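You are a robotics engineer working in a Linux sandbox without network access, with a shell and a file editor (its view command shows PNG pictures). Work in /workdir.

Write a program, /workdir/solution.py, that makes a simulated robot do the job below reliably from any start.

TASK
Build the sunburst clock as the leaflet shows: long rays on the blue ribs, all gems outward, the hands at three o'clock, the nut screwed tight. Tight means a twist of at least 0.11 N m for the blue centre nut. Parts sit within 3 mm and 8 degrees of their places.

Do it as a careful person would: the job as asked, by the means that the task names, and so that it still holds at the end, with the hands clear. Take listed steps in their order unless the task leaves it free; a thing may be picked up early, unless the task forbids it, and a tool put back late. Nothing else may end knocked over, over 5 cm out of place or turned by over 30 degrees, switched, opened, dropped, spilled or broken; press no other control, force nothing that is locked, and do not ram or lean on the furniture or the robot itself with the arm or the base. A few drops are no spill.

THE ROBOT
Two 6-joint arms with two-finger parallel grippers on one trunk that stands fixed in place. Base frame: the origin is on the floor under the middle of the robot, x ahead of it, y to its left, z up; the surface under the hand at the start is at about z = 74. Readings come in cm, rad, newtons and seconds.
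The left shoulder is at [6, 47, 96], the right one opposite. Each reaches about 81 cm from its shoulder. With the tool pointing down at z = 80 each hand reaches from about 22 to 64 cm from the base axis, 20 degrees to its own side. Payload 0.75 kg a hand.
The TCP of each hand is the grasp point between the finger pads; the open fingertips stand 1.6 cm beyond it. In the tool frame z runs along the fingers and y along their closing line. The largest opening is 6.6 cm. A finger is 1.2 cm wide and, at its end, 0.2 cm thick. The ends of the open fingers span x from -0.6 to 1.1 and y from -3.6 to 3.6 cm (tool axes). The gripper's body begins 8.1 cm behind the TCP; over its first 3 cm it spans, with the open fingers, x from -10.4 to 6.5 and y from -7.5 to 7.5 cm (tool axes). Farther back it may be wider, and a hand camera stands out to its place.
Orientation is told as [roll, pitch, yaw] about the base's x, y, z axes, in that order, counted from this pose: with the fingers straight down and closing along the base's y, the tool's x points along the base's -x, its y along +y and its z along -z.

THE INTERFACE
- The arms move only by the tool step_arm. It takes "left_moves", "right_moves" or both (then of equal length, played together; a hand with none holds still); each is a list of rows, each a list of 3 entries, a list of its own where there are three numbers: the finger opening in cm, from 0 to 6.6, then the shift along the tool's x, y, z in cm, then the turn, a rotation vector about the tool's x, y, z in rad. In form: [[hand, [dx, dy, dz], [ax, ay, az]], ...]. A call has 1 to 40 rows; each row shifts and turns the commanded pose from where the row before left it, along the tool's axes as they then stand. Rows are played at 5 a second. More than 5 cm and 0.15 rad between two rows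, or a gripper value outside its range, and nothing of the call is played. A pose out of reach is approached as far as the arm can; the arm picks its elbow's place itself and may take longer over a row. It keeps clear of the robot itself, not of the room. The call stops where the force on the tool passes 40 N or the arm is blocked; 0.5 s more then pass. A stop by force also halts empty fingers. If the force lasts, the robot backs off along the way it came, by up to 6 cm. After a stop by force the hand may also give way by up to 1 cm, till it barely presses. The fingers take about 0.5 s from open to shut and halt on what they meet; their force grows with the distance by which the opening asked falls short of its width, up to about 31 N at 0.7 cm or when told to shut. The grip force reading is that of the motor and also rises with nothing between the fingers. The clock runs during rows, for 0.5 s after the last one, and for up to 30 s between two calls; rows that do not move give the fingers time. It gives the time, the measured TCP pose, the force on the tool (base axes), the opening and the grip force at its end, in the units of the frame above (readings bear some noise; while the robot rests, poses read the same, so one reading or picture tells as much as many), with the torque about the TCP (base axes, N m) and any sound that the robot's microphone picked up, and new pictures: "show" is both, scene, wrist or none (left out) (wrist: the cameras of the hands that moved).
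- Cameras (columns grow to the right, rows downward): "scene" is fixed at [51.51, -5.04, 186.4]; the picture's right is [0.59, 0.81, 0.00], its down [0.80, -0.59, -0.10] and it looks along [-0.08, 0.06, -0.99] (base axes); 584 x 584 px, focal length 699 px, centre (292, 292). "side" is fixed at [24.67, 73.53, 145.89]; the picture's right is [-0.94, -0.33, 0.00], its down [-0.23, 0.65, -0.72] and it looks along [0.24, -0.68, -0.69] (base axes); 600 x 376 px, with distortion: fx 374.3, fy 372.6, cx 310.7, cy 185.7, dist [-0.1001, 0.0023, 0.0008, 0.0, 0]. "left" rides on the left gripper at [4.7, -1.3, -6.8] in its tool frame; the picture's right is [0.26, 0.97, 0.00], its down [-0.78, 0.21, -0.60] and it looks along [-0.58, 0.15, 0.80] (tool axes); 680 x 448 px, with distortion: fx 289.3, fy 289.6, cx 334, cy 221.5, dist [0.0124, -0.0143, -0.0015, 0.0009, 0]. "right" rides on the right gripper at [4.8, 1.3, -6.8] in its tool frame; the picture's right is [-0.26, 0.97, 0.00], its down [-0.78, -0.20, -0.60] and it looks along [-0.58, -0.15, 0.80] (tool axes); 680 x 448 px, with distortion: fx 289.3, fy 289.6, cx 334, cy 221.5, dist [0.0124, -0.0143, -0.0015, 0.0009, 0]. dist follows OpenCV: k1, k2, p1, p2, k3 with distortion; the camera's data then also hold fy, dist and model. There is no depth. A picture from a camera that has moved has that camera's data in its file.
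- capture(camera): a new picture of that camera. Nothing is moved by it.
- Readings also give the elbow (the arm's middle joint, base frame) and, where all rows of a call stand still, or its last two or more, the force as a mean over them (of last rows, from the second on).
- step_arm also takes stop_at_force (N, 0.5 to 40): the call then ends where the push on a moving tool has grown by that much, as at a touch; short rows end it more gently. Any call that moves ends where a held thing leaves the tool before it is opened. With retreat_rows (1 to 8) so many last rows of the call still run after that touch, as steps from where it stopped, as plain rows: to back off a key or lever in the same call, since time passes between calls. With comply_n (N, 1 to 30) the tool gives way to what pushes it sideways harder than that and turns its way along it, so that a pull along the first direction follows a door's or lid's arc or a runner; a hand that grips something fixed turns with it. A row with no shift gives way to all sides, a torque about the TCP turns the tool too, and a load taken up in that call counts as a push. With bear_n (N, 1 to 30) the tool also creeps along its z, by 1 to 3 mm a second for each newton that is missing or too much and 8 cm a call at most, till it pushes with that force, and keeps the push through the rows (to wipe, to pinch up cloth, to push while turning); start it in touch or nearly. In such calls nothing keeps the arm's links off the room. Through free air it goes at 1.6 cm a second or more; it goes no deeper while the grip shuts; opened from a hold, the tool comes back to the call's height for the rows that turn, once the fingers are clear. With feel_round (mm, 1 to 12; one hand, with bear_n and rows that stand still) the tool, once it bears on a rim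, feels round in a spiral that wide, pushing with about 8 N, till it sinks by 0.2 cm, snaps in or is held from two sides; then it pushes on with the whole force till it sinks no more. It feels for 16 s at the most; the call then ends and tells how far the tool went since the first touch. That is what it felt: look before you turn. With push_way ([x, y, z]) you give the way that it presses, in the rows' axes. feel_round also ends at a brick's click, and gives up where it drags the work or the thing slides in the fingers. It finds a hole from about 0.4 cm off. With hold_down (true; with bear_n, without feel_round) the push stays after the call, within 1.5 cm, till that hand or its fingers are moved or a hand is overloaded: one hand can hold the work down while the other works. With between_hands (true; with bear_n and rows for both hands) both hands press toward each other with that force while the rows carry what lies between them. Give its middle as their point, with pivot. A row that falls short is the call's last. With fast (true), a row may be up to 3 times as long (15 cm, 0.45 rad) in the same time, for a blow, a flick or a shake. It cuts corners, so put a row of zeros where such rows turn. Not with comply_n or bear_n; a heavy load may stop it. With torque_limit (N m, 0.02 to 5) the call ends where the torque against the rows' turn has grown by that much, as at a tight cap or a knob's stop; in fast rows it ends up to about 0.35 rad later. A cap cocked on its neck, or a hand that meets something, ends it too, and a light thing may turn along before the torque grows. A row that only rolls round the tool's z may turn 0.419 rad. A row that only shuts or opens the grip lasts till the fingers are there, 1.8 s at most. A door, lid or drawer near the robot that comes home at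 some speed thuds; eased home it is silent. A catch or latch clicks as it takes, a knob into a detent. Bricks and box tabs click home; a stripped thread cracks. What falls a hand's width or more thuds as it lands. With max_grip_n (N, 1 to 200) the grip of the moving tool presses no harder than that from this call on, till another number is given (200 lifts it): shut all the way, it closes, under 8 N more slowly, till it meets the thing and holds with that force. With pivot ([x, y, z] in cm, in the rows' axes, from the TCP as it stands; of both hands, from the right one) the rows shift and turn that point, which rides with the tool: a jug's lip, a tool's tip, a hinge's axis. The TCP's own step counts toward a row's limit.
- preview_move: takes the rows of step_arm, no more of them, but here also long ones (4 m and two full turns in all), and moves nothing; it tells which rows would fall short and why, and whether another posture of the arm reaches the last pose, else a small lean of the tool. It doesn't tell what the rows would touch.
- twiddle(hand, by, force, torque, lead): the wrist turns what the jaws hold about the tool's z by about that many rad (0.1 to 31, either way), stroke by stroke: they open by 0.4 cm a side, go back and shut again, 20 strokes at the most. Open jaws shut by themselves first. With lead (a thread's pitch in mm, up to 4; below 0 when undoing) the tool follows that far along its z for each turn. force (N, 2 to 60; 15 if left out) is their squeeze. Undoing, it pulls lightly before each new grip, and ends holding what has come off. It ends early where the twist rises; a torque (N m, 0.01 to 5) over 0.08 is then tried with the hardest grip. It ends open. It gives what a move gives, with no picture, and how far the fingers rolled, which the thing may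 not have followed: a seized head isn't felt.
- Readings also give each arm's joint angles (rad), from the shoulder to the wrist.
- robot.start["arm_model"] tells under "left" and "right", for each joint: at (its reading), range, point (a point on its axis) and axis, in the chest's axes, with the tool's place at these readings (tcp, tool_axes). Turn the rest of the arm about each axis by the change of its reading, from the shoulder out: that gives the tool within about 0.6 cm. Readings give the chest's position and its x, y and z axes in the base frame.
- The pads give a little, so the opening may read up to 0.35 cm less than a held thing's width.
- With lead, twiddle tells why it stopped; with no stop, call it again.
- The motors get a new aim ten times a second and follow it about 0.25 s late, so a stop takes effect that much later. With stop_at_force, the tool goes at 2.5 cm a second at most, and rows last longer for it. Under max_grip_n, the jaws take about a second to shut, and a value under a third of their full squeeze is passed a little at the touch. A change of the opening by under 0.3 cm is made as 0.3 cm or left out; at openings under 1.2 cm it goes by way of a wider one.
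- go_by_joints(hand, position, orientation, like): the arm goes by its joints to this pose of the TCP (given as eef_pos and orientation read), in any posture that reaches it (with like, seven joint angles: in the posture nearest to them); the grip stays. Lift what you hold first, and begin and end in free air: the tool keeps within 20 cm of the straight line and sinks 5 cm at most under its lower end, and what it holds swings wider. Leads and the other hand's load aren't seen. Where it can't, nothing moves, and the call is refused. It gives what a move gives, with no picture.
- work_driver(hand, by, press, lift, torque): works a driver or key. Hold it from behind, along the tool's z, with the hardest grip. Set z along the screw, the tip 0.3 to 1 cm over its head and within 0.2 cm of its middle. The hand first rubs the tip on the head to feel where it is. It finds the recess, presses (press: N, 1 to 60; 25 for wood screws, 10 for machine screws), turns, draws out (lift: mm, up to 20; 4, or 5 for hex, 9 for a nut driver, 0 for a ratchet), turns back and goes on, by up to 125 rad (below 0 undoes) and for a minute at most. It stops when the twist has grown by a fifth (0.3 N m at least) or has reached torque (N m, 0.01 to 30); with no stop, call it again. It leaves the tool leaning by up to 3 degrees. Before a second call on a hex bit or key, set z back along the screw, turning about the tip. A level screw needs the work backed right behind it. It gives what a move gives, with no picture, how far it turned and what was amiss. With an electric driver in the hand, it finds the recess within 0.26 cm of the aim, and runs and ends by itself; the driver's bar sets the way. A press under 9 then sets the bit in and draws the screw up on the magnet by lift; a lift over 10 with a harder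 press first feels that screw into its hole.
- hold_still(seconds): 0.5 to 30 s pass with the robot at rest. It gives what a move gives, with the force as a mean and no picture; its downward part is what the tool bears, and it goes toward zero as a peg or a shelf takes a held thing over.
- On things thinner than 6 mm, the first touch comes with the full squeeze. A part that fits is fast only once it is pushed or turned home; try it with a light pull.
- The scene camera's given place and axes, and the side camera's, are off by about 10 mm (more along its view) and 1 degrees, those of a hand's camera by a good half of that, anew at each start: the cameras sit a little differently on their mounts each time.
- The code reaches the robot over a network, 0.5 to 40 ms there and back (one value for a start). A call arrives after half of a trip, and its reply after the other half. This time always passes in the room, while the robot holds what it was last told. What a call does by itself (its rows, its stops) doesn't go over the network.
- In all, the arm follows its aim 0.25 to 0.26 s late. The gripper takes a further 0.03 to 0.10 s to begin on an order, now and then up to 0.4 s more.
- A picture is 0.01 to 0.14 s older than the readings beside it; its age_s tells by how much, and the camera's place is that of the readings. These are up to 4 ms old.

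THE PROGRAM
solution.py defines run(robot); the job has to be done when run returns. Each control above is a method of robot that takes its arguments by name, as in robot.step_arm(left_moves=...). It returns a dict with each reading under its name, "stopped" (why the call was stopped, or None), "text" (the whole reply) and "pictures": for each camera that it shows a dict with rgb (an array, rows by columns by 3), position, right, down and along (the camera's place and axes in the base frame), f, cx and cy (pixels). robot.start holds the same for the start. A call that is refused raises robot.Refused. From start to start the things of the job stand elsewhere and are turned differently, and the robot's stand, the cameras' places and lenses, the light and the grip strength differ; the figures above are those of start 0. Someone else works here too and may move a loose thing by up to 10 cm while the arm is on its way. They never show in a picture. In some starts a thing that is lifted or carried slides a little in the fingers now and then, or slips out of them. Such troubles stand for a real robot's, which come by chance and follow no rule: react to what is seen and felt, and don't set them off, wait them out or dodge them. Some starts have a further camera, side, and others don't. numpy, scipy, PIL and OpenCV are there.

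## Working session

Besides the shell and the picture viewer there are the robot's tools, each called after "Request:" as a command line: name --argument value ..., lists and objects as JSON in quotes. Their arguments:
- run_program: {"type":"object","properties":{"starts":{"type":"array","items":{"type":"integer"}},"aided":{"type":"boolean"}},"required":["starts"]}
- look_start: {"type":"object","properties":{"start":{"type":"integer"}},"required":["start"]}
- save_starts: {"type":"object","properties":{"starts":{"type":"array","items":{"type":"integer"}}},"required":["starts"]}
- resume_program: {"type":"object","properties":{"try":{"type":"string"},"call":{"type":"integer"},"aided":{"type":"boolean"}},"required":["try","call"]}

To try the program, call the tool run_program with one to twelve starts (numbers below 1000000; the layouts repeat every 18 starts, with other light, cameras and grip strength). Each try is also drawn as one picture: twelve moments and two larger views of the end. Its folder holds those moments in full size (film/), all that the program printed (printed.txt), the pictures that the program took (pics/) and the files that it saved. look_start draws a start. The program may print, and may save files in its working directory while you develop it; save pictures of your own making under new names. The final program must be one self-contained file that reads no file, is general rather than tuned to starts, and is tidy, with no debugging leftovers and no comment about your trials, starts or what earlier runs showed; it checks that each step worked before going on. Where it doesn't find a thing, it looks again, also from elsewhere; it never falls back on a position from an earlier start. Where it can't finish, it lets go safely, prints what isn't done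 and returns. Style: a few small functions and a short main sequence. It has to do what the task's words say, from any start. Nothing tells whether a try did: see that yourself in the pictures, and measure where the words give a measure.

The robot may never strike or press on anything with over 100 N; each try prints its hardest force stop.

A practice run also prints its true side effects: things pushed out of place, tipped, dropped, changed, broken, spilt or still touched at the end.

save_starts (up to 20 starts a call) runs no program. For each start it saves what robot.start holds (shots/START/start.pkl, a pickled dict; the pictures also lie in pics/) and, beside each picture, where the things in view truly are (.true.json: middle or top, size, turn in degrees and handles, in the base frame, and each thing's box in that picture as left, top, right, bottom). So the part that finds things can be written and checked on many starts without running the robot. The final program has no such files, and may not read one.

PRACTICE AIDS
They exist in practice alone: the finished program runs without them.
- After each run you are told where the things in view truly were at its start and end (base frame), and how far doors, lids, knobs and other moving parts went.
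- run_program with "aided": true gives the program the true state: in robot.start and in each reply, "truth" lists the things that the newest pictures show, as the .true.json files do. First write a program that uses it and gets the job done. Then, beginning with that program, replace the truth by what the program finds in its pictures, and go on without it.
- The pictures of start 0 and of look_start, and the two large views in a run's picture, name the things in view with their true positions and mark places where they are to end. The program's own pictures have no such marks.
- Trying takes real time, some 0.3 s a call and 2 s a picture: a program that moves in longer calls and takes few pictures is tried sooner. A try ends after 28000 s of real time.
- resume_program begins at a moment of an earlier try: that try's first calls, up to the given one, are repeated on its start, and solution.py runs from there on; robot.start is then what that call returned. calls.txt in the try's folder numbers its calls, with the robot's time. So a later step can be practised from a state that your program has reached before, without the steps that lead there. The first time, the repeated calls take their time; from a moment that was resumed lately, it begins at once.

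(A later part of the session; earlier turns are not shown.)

View /workdir/pics/ov0.png

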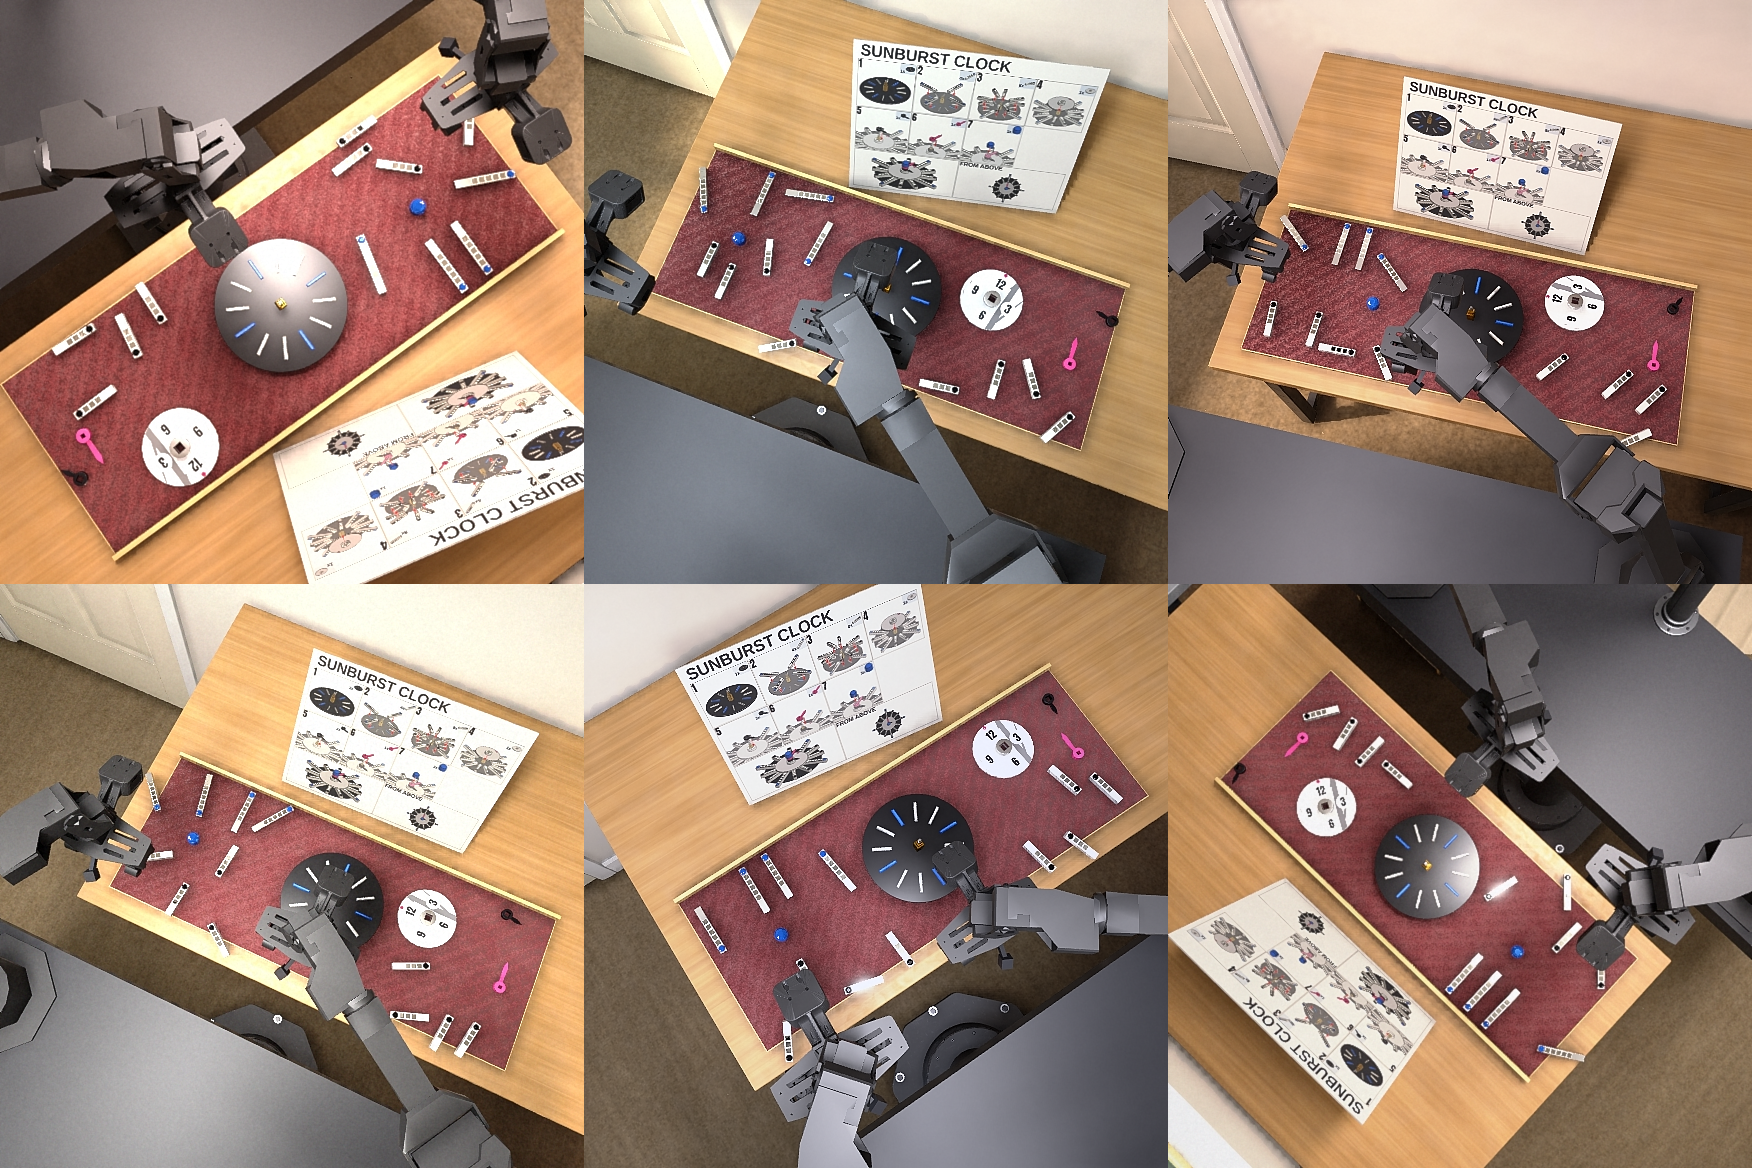

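View /workdir/pics/ov1.png

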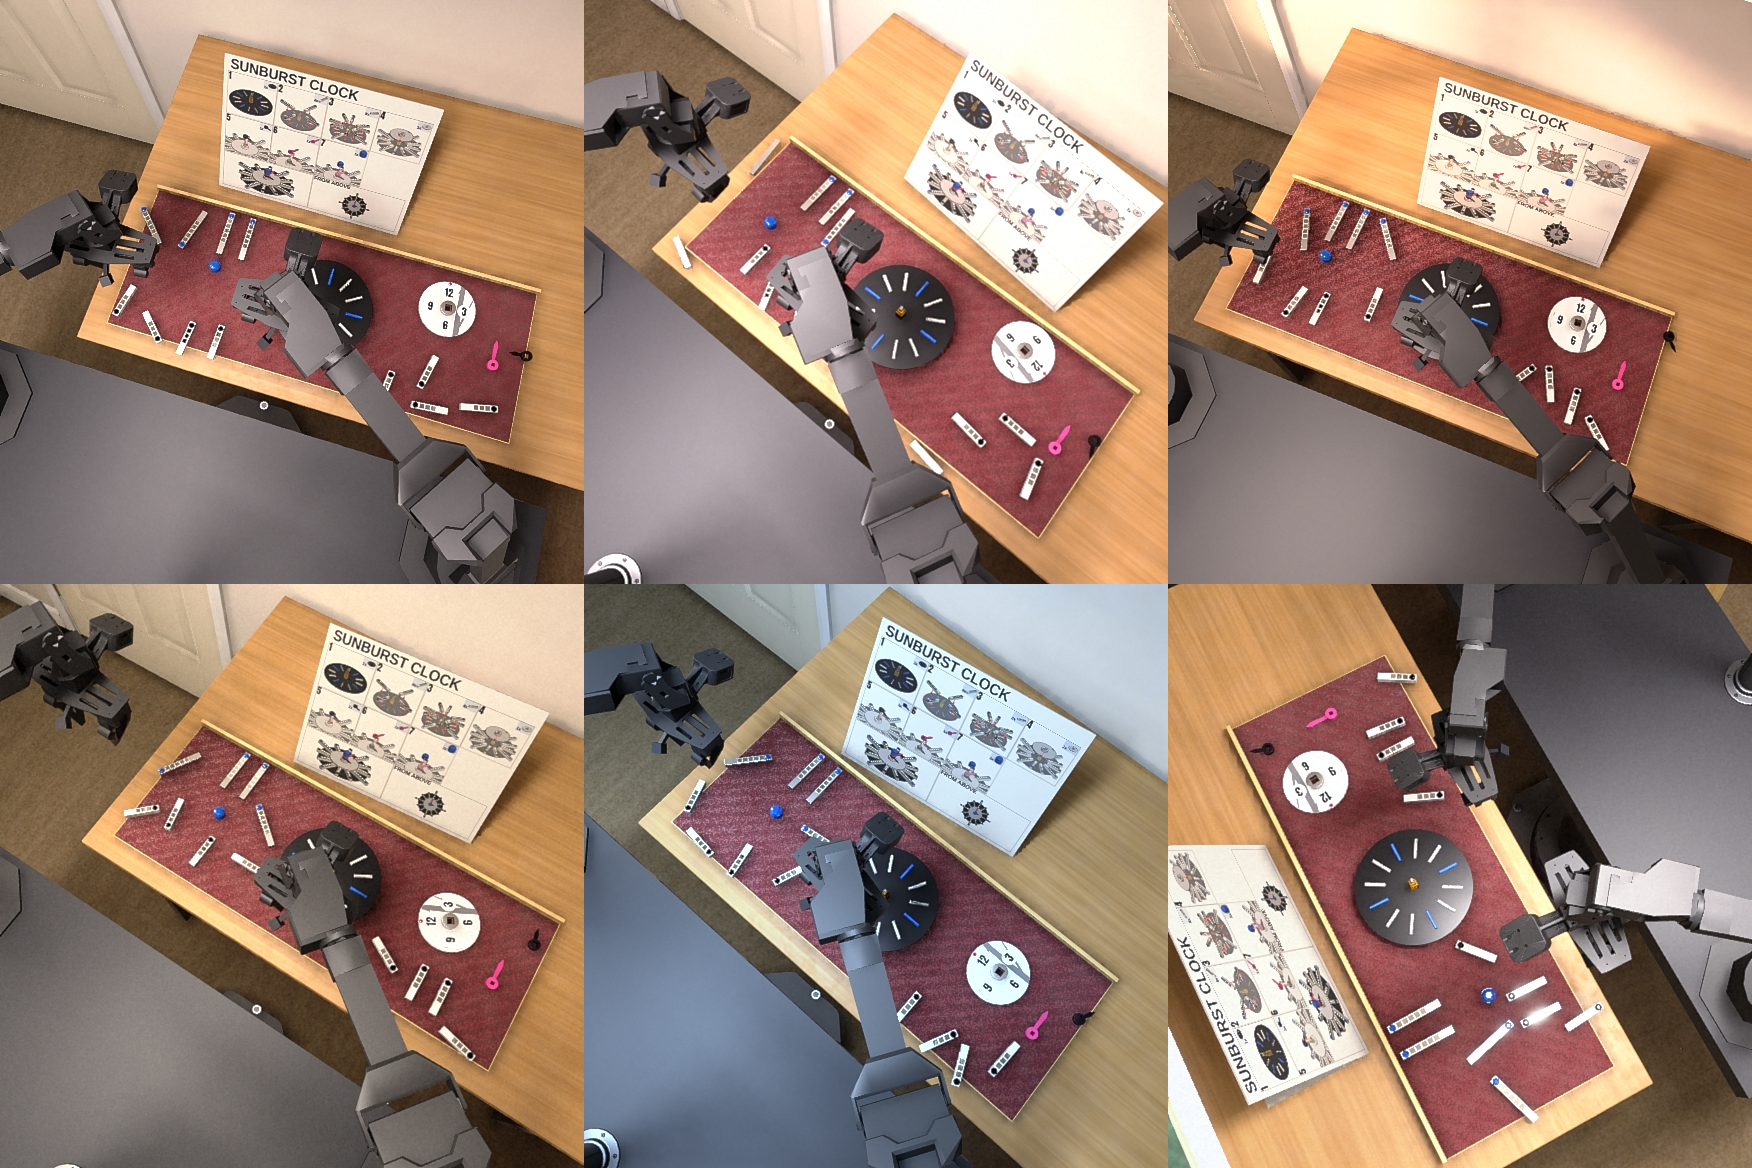

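View /workdir/pics/ov2.png

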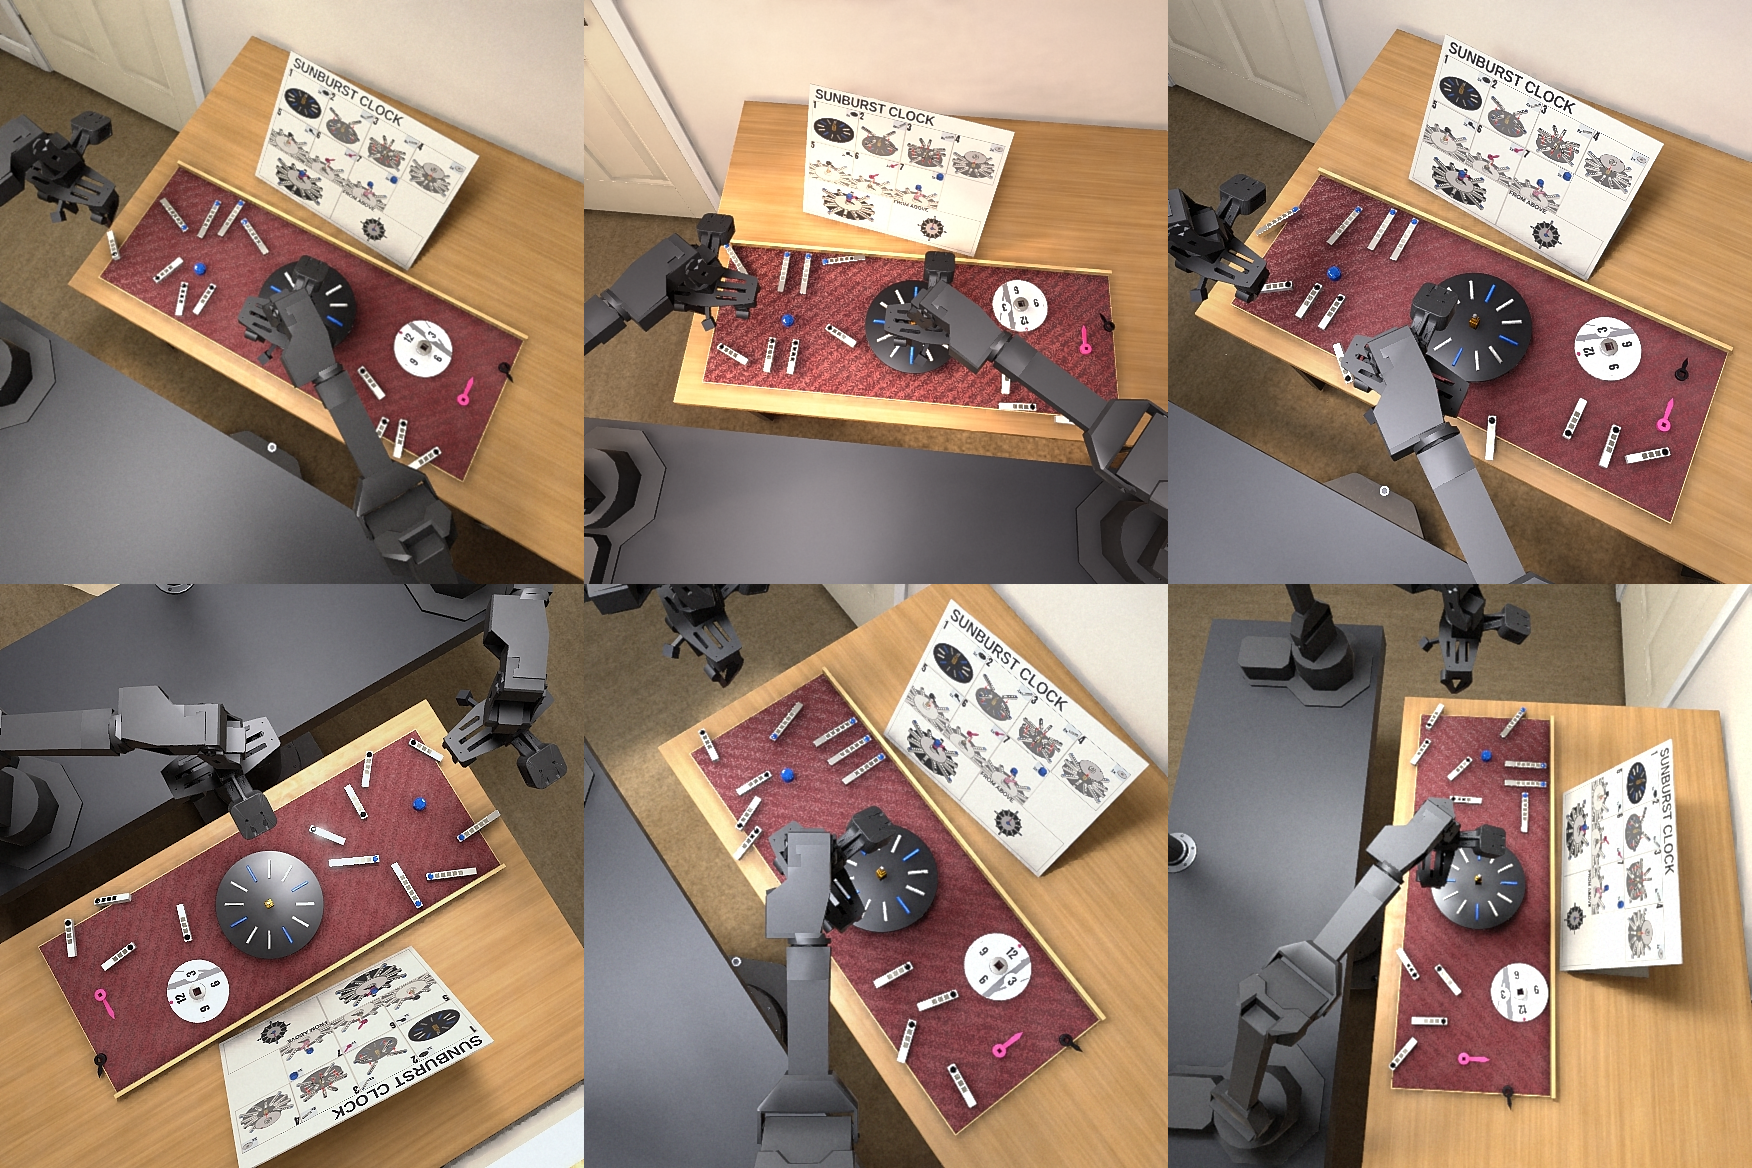

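```bash
cd /workdir; cat > lst.py <<'E'
import json,glob,pickle,numpy as np
for i in range(18):
    th={}
    for f in sorted(glob.glob(f'shots/{i}/pics/*.true.json')):
        for t in json.load(open(f))['things']:
            th[(t['name'],tuple(t['centre']))]=t
    s=pickle.load(open(f'shots/{i}/start.pkl','rb'))
    print('==',i,len(th),list(s['pictures']),s['chest position'],s['pictures']['scene']['position'],round(s['pictures']['scene']['f']),round(s['pictures']['left']['f']), s['left_eef_pos'],s['right_eef_pos'])
    out=[]
    for k,t in sorted(th.items()):
        nm=''.join(w[0] for w in t['name'].split())
        ex=''
        if t['tilt']!=0: ex=f" TILT{t['tilt']} {t['size']} {t['foot_top_z']}"
        out.append(f"{nm}({t['centre'][0]:.0f},{t['centre'][1]:.0f},{t['centre'][2]},{t['yaw']:.0f}{ex})")
    print(' '.join(out))
E
python3 lst.py
```

```text
== 0 16 ['scene', 'right', 'left', 'side'] [-0.01, -0.03, 95.99] [ 51.51  -5.04 186.4 ] 699 289 [38.96, 30.24, 104.31] [28.62, -3.66, 106.13]
bcn(44,26,76.1,-90) cd(52,-27,75.7,-84) hh(46,-43,75.4,123) lr(46,37,75.8,-25) lr(47,14,75.8,76) lr(54,24,75.8,-90) lr(54,28,75.8,-91) mh(44,-38,75.4,-90) sr(28,25,75.8,-180) sr(29,-31,75.8,-2) sr(31,-18,75.8,-92) sr(31,22,75.8,2) sr(33,-24,75.8,-99) sr(36,27,75.8,-44) sr(37,41,75.8,51) sr(39,-34,75.8,-179)
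== 1 16 ['scene', 'right', 'left', 'side'] [-0.01, 0.02, 96.01] [ 26.29 -19.6  182.69] 564 289 [29.71, 19.16, 109.71] [33.04, -12.35, 105.28]
bcn(48,19,76.1,-172) cd(54,-31,75.7,-102) hh(58,-53,75.4,-17) lr(53,4,75.8,82) lr(55,30,75.8,116) lr(59,18,75.8,-91) lr(62,10,75.8,-169) mh(49,-48,75.4,-90) sr(31,4,75.5,-149 TILT18 [1.3, 7.3, 1.5] [74.0, 76.9]) sr(35,-27,75.8,-172) sr(35,-50,75.8,-121) sr(40,-36,75.8,-89) sr(40,18,75.8,-91) sr(42,-43,75.8,122) sr(42,24,75.8,-92) sr(47,12,75.8,107)
== 2 16 ['scene', 'right', 'left', 'side'] [-0.0, 0.0, 96.0] [ -0.55 -14.55 212.69] 725 289 [38.65, 28.05, 104.95] [28.39, -4.72, 104.17]
bcn(47,14,76.1,162) cd(57,-26,75.7,-1) hh(61,-46,75.4,-119) lr(55,12,75.8,-43) lr(59,18,75.8,-90) lr(59,24,75.8,-91) lr(59,34,75.8,139) mh(49,-44,75.4,-90) sr(32,-41,75.5,37 TILT18 [1.3, 7.3, 1.5] [74.0, 77.1]) sr(36,8,75.8,-54) sr(36,18,75.8,-179) sr(40,24,75.8,-91) sr(40,33,75.8,-84) sr(40,-44,75.8,-126) sr(42,-37,75.8,-127) sr(42,-24,75.8,-130)
== 3 16 ['scene', 'right', 'left', 'side'] [0.01, -0.01, 95.98] [ 24.08  -3.25 182.96] 531 289 [36.08, 31.76, 102.73] [35.25, -0.77, 97.03]
bcn(49,30,76.1,67) cd(54,-20,75.7,1) hh(61,-36,75.4,168) lr(55,43,75.5,134 TILT12 [1.3, 9.8, 1.5] [74.0, 77.1]) lr(59,33,75.8,102) lr(59,24,75.8,-90) lr(60,17,75.8,-125) mh(49,-38,75.4,-90) sr(32,16,75.7,-41 TILT20 [1.3, 7.3, 1.5] [74.0, 77.3]) sr(34,-31,75.8,-98) sr(34,-24,75.8,20) sr(35,-36,75.8,-102) sr(36,28,75.8,-95) sr(42,36,75.8,32) sr(43,-21,75.8,-155) sr(48,22,75.8,85)
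== 4 16 ['scene', 'right', 'left', 'side'] [-0.01, 0.0, 96.0] [ 35.95   7.75 181.3 ] 575 289 [30.73, 17.45, 107.72] [34.25, -8.08, 97.07]
bcn(54,19,76.1,91) cd(61,-37,75.7,-84) hh(63,-50,75.4,86) lr(58,4,75.8,-83) lr(62,29,75.8,91) lr(64,14,75.8,-90) lr(64,18,75.8,-91) mh(54,-48,75.4,-90) sr(37,-38,75.6,-69 TILT14 [1.3, 7.3, 1.5] [74.0, 77.3]) sr(37,28,75.7,62 TILT16 [1.3, 7.3, 1.5] [74.0, 77.4]) sr(38,11,75.8,-15) sr(40,-30,75.8,100) sr(40,2,75.8,93) sr(43,-48,75.8,-80) sr(44,18,75.8,-91) sr(49,-43,75.8,103)
== 5 16 ['scene', 'right', 'left', 'side'] [-0.01, 0.02, 96.0] [ 53.32  11.93 188.79] 565 289 [33.68, 24.77, 108.11] [28.77, -2.1, 104.17]
bcn(48,23,76.1,-135) cd(54,-25,75.7,152) hh(62,-43,75.4,-72) lr(57,43,75.6,-152 TILT11 [1.3, 9.8, 1.5] [74.0, 77.2]) lr(59,18,75.8,-89) lr(59,24,75.8,-90) lr(59,28,75.8,-91) mh(49,-38,75.4,-90) sr(33,22,75.8,133) sr(39,-19,75.8,-178) sr(40,-26,75.8,-89) sr(40,28,75.8,-91) sr(40,38,75.8,-48) sr(40,-33,75.8,102) sr(41,-39,75.8,-122) sr(42,12,75.8,-104)
== 6 16 ['scene', 'right', 'left', 'side'] [0.01, -0.01, 96.0] [ 20.02 -12.69 183.26] 515 289 [35.64, 21.66, 100.1] [34.44, -7.49, 102.36]
bcn(46,13,76.1,2) cd(51,-37,75.7,-84) hh(46,-54,75.4,3) lr(51,30,75.8,-47) lr(53,21,75.8,74) lr(54,8,75.8,-89) lr(54,14,75.8,-90) mh(44,-48,75.4,-90) sr(29,14,75.8,-96) sr(30,22,75.8,135) sr(30,-38,75.8,5) sr(30,8,75.8,-92) sr(31,-28,75.8,-97) sr(33,-47,75.8,-168) sr(33,30,75.8,78) sr(37,-36,75.8,76)
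== 7 16 ['scene', 'right', 'left', 'side'] [0.02, -0.0, 95.99] [ 15.95 -22.05 183.68] 572 289 [33.03, 25.56, 107.0] [28.74, -2.65, 104.23]
bcn(42,27,76.1,162) cd(53,-29,75.7,169) hh(46,-49,75.4,108) lr(50,15,75.8,93) lr(53,39,74.6,79 TILT90 [1.3, 9.8, 1.5] [74.0, 75.3]) lr(54,18,75.8,-90) lr(54,24,75.8,-91) mh(44,-44,75.4,-90) sr(26,-26,74.6,25 TILT90 [1.3, 7.3, 1.5] [74.0, 75.3]) sr(26,36,74.6,-15 TILT90 [1.3, 7.3, 1.5] [74.0, 75.3]) sr(31,17,75.8,-69) sr(33,10,75.8,119) sr(34,24,75.8,-91) sr(35,-30,75.8,173) sr(35,-43,75.8,-78) sr(40,-36,75.8,-3)
== 8 16 ['scene', 'right', 'left', 'side'] [0.0, -0.01, 96.02] [  3.32 -13.59 215.03] 710 289 [33.8, 37.16, 101.26] [28.76, -1.7, 104.85]
bcn(46,32,76.1,8) cd(51,-22,75.7,-84) hh(55,-41,75.0,141 TILT21 [2.2, 4.7, 0.9] [73.7, 76.3]) lr(50,39,75.8,-69) lr(54,28,75.8,-90) lr(54,34,75.8,-91) lr(54,22,75.8,-53) mh(44,-34,75.4,-90) sr(31,-32,75.8,-43) sr(34,34,75.8,78) sr(34,-26,75.8,-88) sr(34,28,75.8,-92) sr(36,-15,75.8,-122) sr(37,-21,75.8,-68) sr(38,44,75.8,-87) sr(40,19,75.8,91)
== 9 16 ['scene', 'right', 'left', 'side'] [0.02, 0.0, 96.01] [ 15.58 -21.63 179.15] 530 289 [40.25, 31.98, 107.74] [34.02, -8.97, 97.15]
bcn(48,20,76.1,-90) cd(53,-31,75.7,30) hh(59,-47,75.4,-80) lr(51,11,75.8,-40) lr(54,35,75.8,59) lr(59,18,75.8,-90) lr(59,24,75.8,-91) mh(49,-44,75.4,-90) sr(34,-43,75.8,167) sr(40,-36,75.8,-88) sr(40,-32,75.8,-89) sr(40,18,75.8,-92) sr(40,35,75.8,-137) sr(41,-24,75.8,150) sr(42,9,75.8,-180) sr(43,28,75.8,102)
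== 10 16 ['scene', 'right', 'left', 'side'] [0.01, 0.01, 96.02] [ 20.64 -21.61 182.84] 562 289 [37.63, 30.06, 99.67] [34.87, -4.54, 97.1]
bcn(43,22,76.1,-35) cd(47,-32,75.7,3) hh(51,-49,75.4,-118) lr(45,11,75.8,7) lr(48,34,75.8,-131) lr(54,18,75.8,-90) lr(54,24,75.8,-91) mh(44,-44,75.4,-90) sr(28,29,75.8,173) sr(29,-37,75.8,113) sr(30,-31,75.8,-116) sr(30,-23,75.8,-91) sr(31,20,75.8,101) sr(35,37,75.8,109) sr(35,-42,75.8,86) sr(35,11,75.8,70)
== 11 16 ['scene', 'right', 'left', 'side'] [-0.02, 0.0, 96.0] [ 55.84  34.33 216.77] 802 289 [32.84, 25.91, 110.26] [34.83, -4.8, 97.06]
bcn(46,26,76.1,75) cd(55,-23,75.7,6) hh(62,-33,75.4,-111) lr(49,33,75.8,104) lr(50,44,75.8,-161) lr(59,24,75.8,-89) lr(59,28,75.8,-90) mh(49,-34,75.4,-90) sr(33,-34,75.8,59) sr(33,37,75.8,95) sr(39,-11,75.8,67) sr(39,-26,75.8,85) sr(40,-22,75.8,-89) sr(40,28,75.8,-92) sr(40,34,75.8,-91) sr(44,19,75.8,-140)
== 12 16 ['scene', 'right', 'left', 'side'] [0.01, 0.02, 96.01] [ 17.51  -9.78 182.54] 529 289 [37.39, 39.22, 104.98] [35.26, 1.02, 97.24]
bcn(45,28,76.1,-131) cd(53,-22,75.7,-7) hh(57,-39,75.4,145) lr(53,40,75.8,157) lr(56,33,75.8,-84) lr(58,22,75.8,-27) lr(59,28,75.8,-90) mh(49,-34,75.4,-90) sr(32,-22,75.8,-90) sr(32,-31,75.8,-120) sr(34,-26,75.8,-75) sr(37,28,75.8,-67) sr(40,24,75.8,-90) sr(40,48,75.5,141 TILT13 [1.3, 7.3, 1.5] [74.0, 77.0]) sr(41,-16,75.8,-25) sr(41,34,75.8,72)
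== 13 16 ['scene', 'right', 'left', 'side'] [-0.01, 0.02, 96.01] [  9.54  -1.65 179.2 ] 500 289 [35.62, 26.18, 101.1] [34.17, -8.4, 97.09]
bcn(42,21,76.1,44) cd(51,-30,75.7,104) hh(49,-48,75.4,-61) lr(54,18,75.8,-90) lr(54,24,75.8,-91) lr(56,35,75.8,-51) lr(58,10,75.8,13) mh(44,-44,75.4,-90) sr(27,-40,74.8,180) sr(28,-29,75.8,-177) sr(34,31,75.8,-25) sr(34,-26,75.8,-92) sr(34,18,75.8,-92) sr(34,24,75.8,-91) sr(35,-36,75.8,123) sr(40,9,75.8,-28)
== 14 16 ['scene', 'right', 'left', 'side'] [-0.01, 0.02, 96.0] [ 20.63 -24.88 177.85] 590 289 [36.71, 19.81, 99.35] [33.25, -11.67, 101.5]
bcn(51,17,76.1,54) cd(61,-35,75.7,38) hh(63,-48,75.4,-90) lr(56,33,75.5,-123 TILT14 [1.3, 9.8, 1.5] [74.0, 77.0]) lr(61,21,75.8,-99) lr(64,8,75.8,-89) lr(64,14,75.8,-90) mh(54,-48,75.4,-90) sr(37,-23,75.6,-70 TILT14 [1.3, 7.3, 1.5] [74.0, 77.3]) sr(37,7,75.7,135 TILT18 [1.3, 7.3, 1.5] [74.0, 77.3]) sr(44,26,75.8,-146) sr(44,-42,75.8,-88) sr(44,14,75.8,-92) sr(44,18,75.8,-91) sr(46,-48,75.8,-143) sr(46,-34,75.8,88)
== 15 16 ['scene', 'right', 'left', 'side'] [-0.01, 0.01, 95.99] [ 51.07 -15.56 189.11] 568 289 [39.85, 24.15, 102.98] [26.49, -11.54, 108.0]
bcn(41,19,76.1,25) cd(51,-37,75.7,173) hh(54,-60,75.4,-123) lr(44,2,75.8,-25) lr(51,27,75.8,-177) lr(54,8,75.8,-90) lr(56,17,75.8,157) mh(44,-54,75.4,-90) sr(27,-43,75.6,154 TILT26 [1.3, 7.3, 1.5] [74.0, 77.2]) sr(29,-53,75.8,68) sr(30,14,75.8,51) sr(33,26,75.8,119) sr(34,8,75.8,-92) sr(37,-47,75.8,7) sr(37,0,75.8,127) sr(38,-33,75.8,-106)
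== 16 16 ['scene', 'right', 'left', 'side'] [0.03, -0.01, 96.0] [ 28.99 -25.27 182.97] 600 289 [41.96, 32.85, 106.9] [35.05, -4.26, 102.46]
bcn(46,26,76.1,-90) cd(56,-27,75.7,-84) hh(58,-45,75.4,-161) lr(52,36,75.8,111) lr(59,18,75.8,-89) lr(59,24,75.8,-90) lr(59,28,75.8,-91) mh(49,-38,75.4,-90) sr(32,19,75.7,-77 TILT14 [1.3, 7.3, 1.5] [74.0, 77.3]) sr(35,-28,75.8,-53) sr(35,24,75.8,115) sr(37,41,75.8,-8) sr(38,-39,75.8,-7) sr(40,28,75.8,-91) sr(40,-17,75.8,-97) sr(44,-26,75.8,-106)
== 17 16 ['scene', 'right', 'left', 'side'] [-0.01, -0.01, 96.0] [ 40.72 -30.04 183.87] 497 289 [37.28, 29.16, 107.42] [35.09, -2.74, 97.02]
bcn(44,30,76.1,147) cd(53,-25,75.7,-169) hh(51,-46,75.4,-169) lr(51,40,75.8,-33) lr(54,16,75.8,-1) lr(54,24,75.8,-90) lr(54,28,75.8,-91) mh(44,-38,75.4,-90) sr(28,31,75.8,-28) sr(29,-20,75.8,-143) sr(30,-38,75.8,142) sr(31,41,75.8,155) sr(35,-31,75.8,-88) sr(38,-23,75.8,42) sr(38,27,75.8,-41) sr(40,19,75.8,89)
```

```bash
mkdir -p /workdir/dev; cd /workdir; cat > dev/base.py <<'E'
import numpy as np, cv2, os, pickle, time
from scipy.spatial.transform import Rotation as Rot
DOWN = np.diag([-1.0, 1.0, -1.0])
def rpy(r, p, y): return Rot.from_euler('xyz', [r, p, y]).as_matrix() @ DOWN
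class Arm:
    def __init__(s, robot, side):
        s.robot, s.side = robot, side
        s.take(robot.start); s.cp, s.cR = s.p.copy(), s.R.copy(); s.grip = 6.6
    def take(s, r):
        s.r = r
        s.p = np.array(r[s.side + '_eef_pos']); s.R = rpy(*r[s.side + '_orientation'])
    def rows(s, p, R, grip, step=3.0, turn=0.14):
        p = np.array(p, float)
        rv = Rot.from_matrix(s.cR.T @ R).as_rotvec()
        n = int(max(1, np.ceil(np.linalg.norm(p - s.cp) / step), np.ceil(np.linalg.norm(rv) / turn)))
        out = []
        d = (p - s.cp) / n
        for i in range(n):
            out.append([grip, list(map(float, s.cR.T @ d)), list(map(float, rv / n))])
            s.cR = s.cR @ Rot.from_rotvec(rv / n).as_matrix()
        s.cp = p
        return out
    def go(s, p, R, grip=None, still=2, step=3.0, **kw):
        if grip is not None: s.grip = grip
        rows = s.rows(p, R, s.grip, step) + [[s.grip, [0, 0, 0], [0, 0, 0]]] * still
        while rows:
            r = s.robot.step_arm(**{s.side + '_moves': rows[:40]}, **kw); rows = rows[40:]
        s.take(r)
        print(s.side, 'cmd', np.round(s.cp, 2), 'err', np.round(s.p - s.cp, 2), 'rot', np.round(np.degrees(Rot.from_matrix(s.R @ s.cR.T).as_rotvec()), 1), 'F', r[s.side + '_wrist_force'], 'op', r[s.side + '_opening'], r['stopped'], 't', r['time'])
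        return r
E
cat dev/base.py > solution.py; cat >> solution.py <<'E'
def run(robot):
    print(os.getcwd(), os.listdir('.'), os.path.exists('/workdir/dev/base.py'))
    print([m for m in dir(robot) if not m.startswith('_')])
    L, Rr = Arm(robot, 'left'), Arm(robot, 'right')
    r = Rr.go([35, -25, 100], rpy(0, 0, 0), show='scene'); print(r['text'])
    L.go([52, 14, 98], rpy(0, -0.3, 0), show='wrist')
    L.go([60, 14, 97], rpy(0, -0.3, 0), show='wrist')
    L.go([62, 4, 97], rpy(0, -0.3, 0), show='wrist')
    L.go([45, 30, 100], rpy(0, 0, 0), show='both')
    Rr.go([40, -4, 92], rpy(0, 0, 0), show='wrist')
    Rr.go([40, -4, 85], rpy(0, 0, 0), show='wrist')
    Rr.go([38, -4, 82], rpy(0, -0.4, 0), show='wrist')
    Rr.go([40, -4, 90], rpy(0, 0, 0))
    Rr.go([52, -27, 85], rpy(0, 0, 0), show='wrist')
    Rr.go([52, -27, 80], rpy(0, 0, 0), show='wrist')
    Rr.go([45, -41, 81], rpy(0, 0, 0), show='wrist')
    Rr.go([33, -24, 81], rpy(0, 0, 0), show='wrist')
    L.go([43.5, 25.5, 81], rpy(0, 0, 0), show='wrist')
    L.go([53.8, 23.5, 81], rpy(0, 0, 0), show='wrist')
    print(robot.capture(camera='left')['text'])
E
```

```text
(no output)
```

Request:
run_program --starts '[0]' --aided true

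```text
start 0: the program ran to its end; ended at 30 s after 16 calls; force stops 0; side effects: none; picture: runs/002_start0/film.png
truly, at the start (base frame, cm): long ray middle [46.2, 37.0, 75.8], turned -25.0 degrees; short ray middle [38.8, -34.0, 75.8], turned -179.0 degrees; short ray middle [28.7, -31.2, 75.8], turned -2.0 degrees; long ray middle [53.8, 28.5, 75.8], turned -91.0 degrees; short ray middle [33.3, -23.9, 75.8], turned -99.0 degrees; short ray middle [31.1, -18.0, 75.8], turned -92.0 degrees; long ray middle [53.8, 23.5, 75.8], turned -90.0 degrees; short ray middle [37.3, 40.6, 75.8], turned 51.0 degrees; short ray middle [36.4, 27.1, 75.8], turned -44.0 degrees; long ray middle [46.6, 14.0, 75.8], turned 76.0 degrees; short ray middle [27.7, 25.0, 75.8], turned -180.0 degrees; short ray middle [31.1, 21.5, 75.8], turned 2.0 degrees; clock dial middle [52.3, -27.2, 75.7], turned -84.0 degrees; hour hand middle [46.1, -43.3, 75.4], turned 123.0 degrees; minute hand middle [44.2, -38.5, 75.4], turned -90.0 degrees; blue centre nut middle [43.5, 25.5, 76.1], turned -90.0 degrees
truly, at the end (base frame, cm): long ray middle [46.2, 37.0, 75.8], turned -25.0 degrees; short ray middle [38.8, -34.0, 75.8], turned -179.0 degrees; short ray middle [28.7, -31.2, 75.8], turned -2.0 degrees; long ray middle [53.8, 28.5, 75.8], turned -91.0 degrees; short ray middle [33.3, -23.9, 75.8], turned -99.0 degrees; short ray middle [31.1, -18.0, 75.8], turned -92.0 degrees; long ray middle [53.8, 23.5, 75.8], turned -90.0 degrees; short ray middle [37.3, 40.6, 75.8], turned 51.0 degrees; short ray middle [36.4, 27.1, 75.8], turned -44.0 degrees; long ray middle [46.6, 14.0, 75.8], turned 76.0 degrees; short ray middle [27.7, 25.0, 75.8], turned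 -180.0 degrees; short ray middle [31.1, 21.5, 75.8], turned 2.0 degrees; clock dial middle [52.3, -27.2, 75.7], turned -84.0 degrees; hour hand middle [46.1, -43.3, 75.4], turned 123.0 degrees; minute hand middle [44.2, -38.5, 75.4], turned -90.0 degrees; blue centre nut middle [43.5, 25.5, 76.1], turned -90.0 degrees
rinted.txt', 'pics'] True
['Refused', 'start']
right cmd [ 35. -25. 100.] err [ 0.11  0.1  -0.07] rot [-0.2  0.5 -0.1] F [6.0, 4.2, 1.3] op 6.6 None t 2.6
time: 2.6
left_eef_pos: [38.96, 30.22, 104.31]
left_orientation: [0.007, 0.012, -0.003]
left_wrist_force: [-0.7, 0.0, -0.5]
left_mean force: [-0.16, 0.01, -0.25]
left_ft_torque: [0.08, -0.03, -0.04]
left_opening: 6.6
left_grip_force: 0.1
left_joint angles: [0.471, 0.045, 0.0, 1.573, 0.0, 1.538, 0.468]
left_elbow: [12.51, 43.68, 125.69]
right_eef_pos: [35.11, -24.9, 99.93]
right_orientation: [-0.004, 0.009, -0.001]
right_wrist_force: [6.0, 4.2, 1.3]
right_mean force: [6.26, 4.45, 1.52]
right_ft_torque: [-0.16, 0.09, 0.05]
right_opening: 6.6
right_grip_force: 0.2
right_joint angles: [0.648, 0.045, 0.0, 1.719, 0.003, 1.386, 0.648]
right_elbow: [11.82, -42.6, 125.7]
right joints allow a turn about the tool's z of: [2.269, -3.665]
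chest position: [-0.01, -0.03, 95.99]
chest axes: [[1.0, 0.0, 0.0], [0.0, 1.0, 0.0], [0.0, 0.0, 1.0]]
left cmd [52. 14. 98.] err [-0.06  0.28 -0.13] rot [ 0.2  0.5 -0.1] F [-8.2, 6.0, -1.5] op 6.6 None t 5.1
left cmd [60. 14. 97.] err [-1.63  0.11  0.28] rot [0.1 0.1 0.3] F [-4.8, 4.2, -0.6] op 6.6 None t 6.4
left cmd [62.  4. 97.] err [-3.59 10.08  0.28] rot [-0.   0.1  0.2] F [-4.7, 2.9, 0.6] op 6.6 None t 7.1
left cmd [ 45.  30. 100.] err [-3.43  9.85 -0.09] rot [-0.1  0.3  0.4] F [7.7, -1.7, 0.1] op 6.6 None t 10.4
right cmd [40. -4. 92.] err [-0.02  0.35  0.42] rot [0.1 0.  0.1] F [-8.0, -10.1, -2.0] op 6.6 None t 12.9
right cmd [40. -4. 85.] err [-0.07  0.25  0.81] rot [ 0.4 -0.3  0.1] F [0.5, -0.1, 3.1] op 6.6 None t 14.4
right cmd [38. -4. 82.] err [-0.23 -0.01 -0.95] rot [-0.8  0.7 -0.1] F [5.8, 9.6, -3.3] op 6.6 None t 16.0
right cmd [40. -4. 90.] err [ 0.11 -0.1   0.2 ] rot [-0.  -0.2 -0.3] F [-7.3, -10.3, -1.0] op 6.6 None t 17.5
right cmd [ 52. -27.  85.] err [-0.1   0.12 -0.23] rot [ 0.5  0.4 -0.2] F [4.3, 1.5, 1.3] op 6.6 None t 20.2
right cmd [ 52. -27.  80.] err [0.1  0.36 0.54] rot [ 0.8 -0.2 -0.1] F [1.5, 0.2, 1.9] op 6.6 None t 21.6
right cmd [ 45. -41.  81.] err [-0.15  0.36 -0.72] rot [0.8 1.2 0.1] F [8.4, 2.2, -4.0] op 6.6 None t 23.7
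right cmd [ 33. -24.  81.] err [-0.36  0.07 -0.53] rot [0.1 0.7 0.1] F [3.4, 2.5, -4.8] op 6.6 None t 26.0
left cmd [43.5 25.5 81. ] err [-3.28 10.05  0.6 ] rot [-0.4 -0.6  0.1] F [1.2, -1.0, 2.4] op 6.6 None t 28.4
left cmd [53.8 23.5 81. ] err [-3.84 10.05  0.44] rot [-0.2 -0.1  0.3] F [-7.9, 2.2, 1.5] op 6.6 None t 30.1
taken
```

```bash
cd /workdir/runs/002_start0; ls . pics film; head -3 printed.txt; cat calls.txt | head -20 | cut -c1-200
```

```text
.:
calls.txt
film
film.png
pics
printed.txt
solution.py

film:
00_0s.png
01_3s.png
02_3s.png
03_10s.png
04_10s.png
05_16s.png
06_16s.png
07_22s.png
08_22s.png
09_28s.png
10_28s.png
11_30s.png

pics:
000_left.json
000_left.png
000_right.json
000_right.png
000_scene.json
000_scene.png
000_side.json
000_side.png
001_scene.json
001_scene.png
002_left.json
002_left.png
003_left.json
003_left.png
004_left.json
004_left.png
005_left.json
005_left.png
005_scene.json
005_scene.png
006_right.json
006_right.png
007_right.json
007_right.png
008_right.json
008_right.png
011_right.json
011_right.png
012_right.json
012_right.png
014_right.json
014_right.png
015_right.json
015_right.png
016_left.json
016_left.png
018_left.json
018_left.png
019_left.json
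019_left.png
/workdir/runs/002_start0 ['.link', 'solution.py', 'printed.txt', 'pics'] True
['Refused', 'start']
right cmd [ 35. -25. 100.] err [ 0.11  0.1  -0.07] rot [-0.2  0.5 -0.1] F [6.0, 4.2, 1.3] op 6.6 None t 2.6
1 2.6 s step_arm
2 5.1 s step_arm
3 6.4 s step_arm
4 7.1 s step_arm
5 10.4 s step_arm
6 12.9 s step_arm
7 14.4 s step_arm
8 16.0 s step_arm
9 17.5 s step_arm
10 20.2 s step_arm
11 21.6 s step_arm
12 23.7 s step_arm
13 26.0 s step_arm
14 28.4 s step_arm
15 30.1 s step_arm
16 30.1 s capture
```

View /workdir/runs/002_start0/pics/003_left.png

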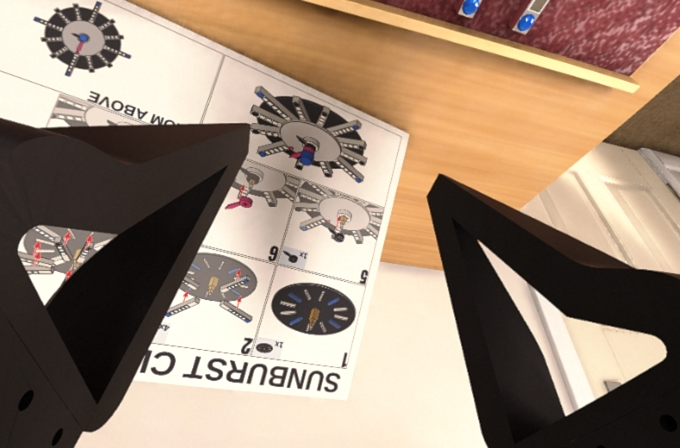

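```bash
cd /workdir; cat > dev/mont.py <<'E'
import sys,cv2,numpy as np
# usage: mont.py out cols scale files...
out,cols,sc=sys.argv[1],int(sys.argv[2]),float(sys.argv[3])
ims=[]
for f in sys.argv[4:]:
    crop=None
    if ':' in f: f,c=f.split(':'); crop=list(map(int,c.split(',')))
    im=cv2.imread(f)
    if crop: im=im[crop[1]:crop[3],crop[0]:crop[2]]
    im=cv2.resize(im,None,fx=sc,fy=sc,interpolation=cv2.INTER_CUBIC if sc>1 else cv2.INTER_AREA)
    cv2.putText(im,f.split('/')[-1][:-4],(3,14),0,0.5,(0,255,0),1)
    ims.append(im)
h=max(i.shape[0] for i in ims); w=max(i.shape[1] for i in ims)
ims=[cv2.copyMakeBorder(i,0,h-i.shape[0],0,w-i.shape[1],0) for i in ims]
while len(ims)%cols: ims.append(np.zeros_like(ims[0]))
cv2.imwrite(out,np.vstack([np.hstack(ims[i:i+cols]) for i in range(0,len(ims),cols)]))
E
P=runs/002_start0/pics; python3 dev/mont.py pics/m.png 2 1 $P/006_right.png $P/007_right.png $P/008_right.png $P/011_right.png $P/012_right.png $P/014_right.png $P/015_right.png $P/019_left.png
```

```text
(no output)
```

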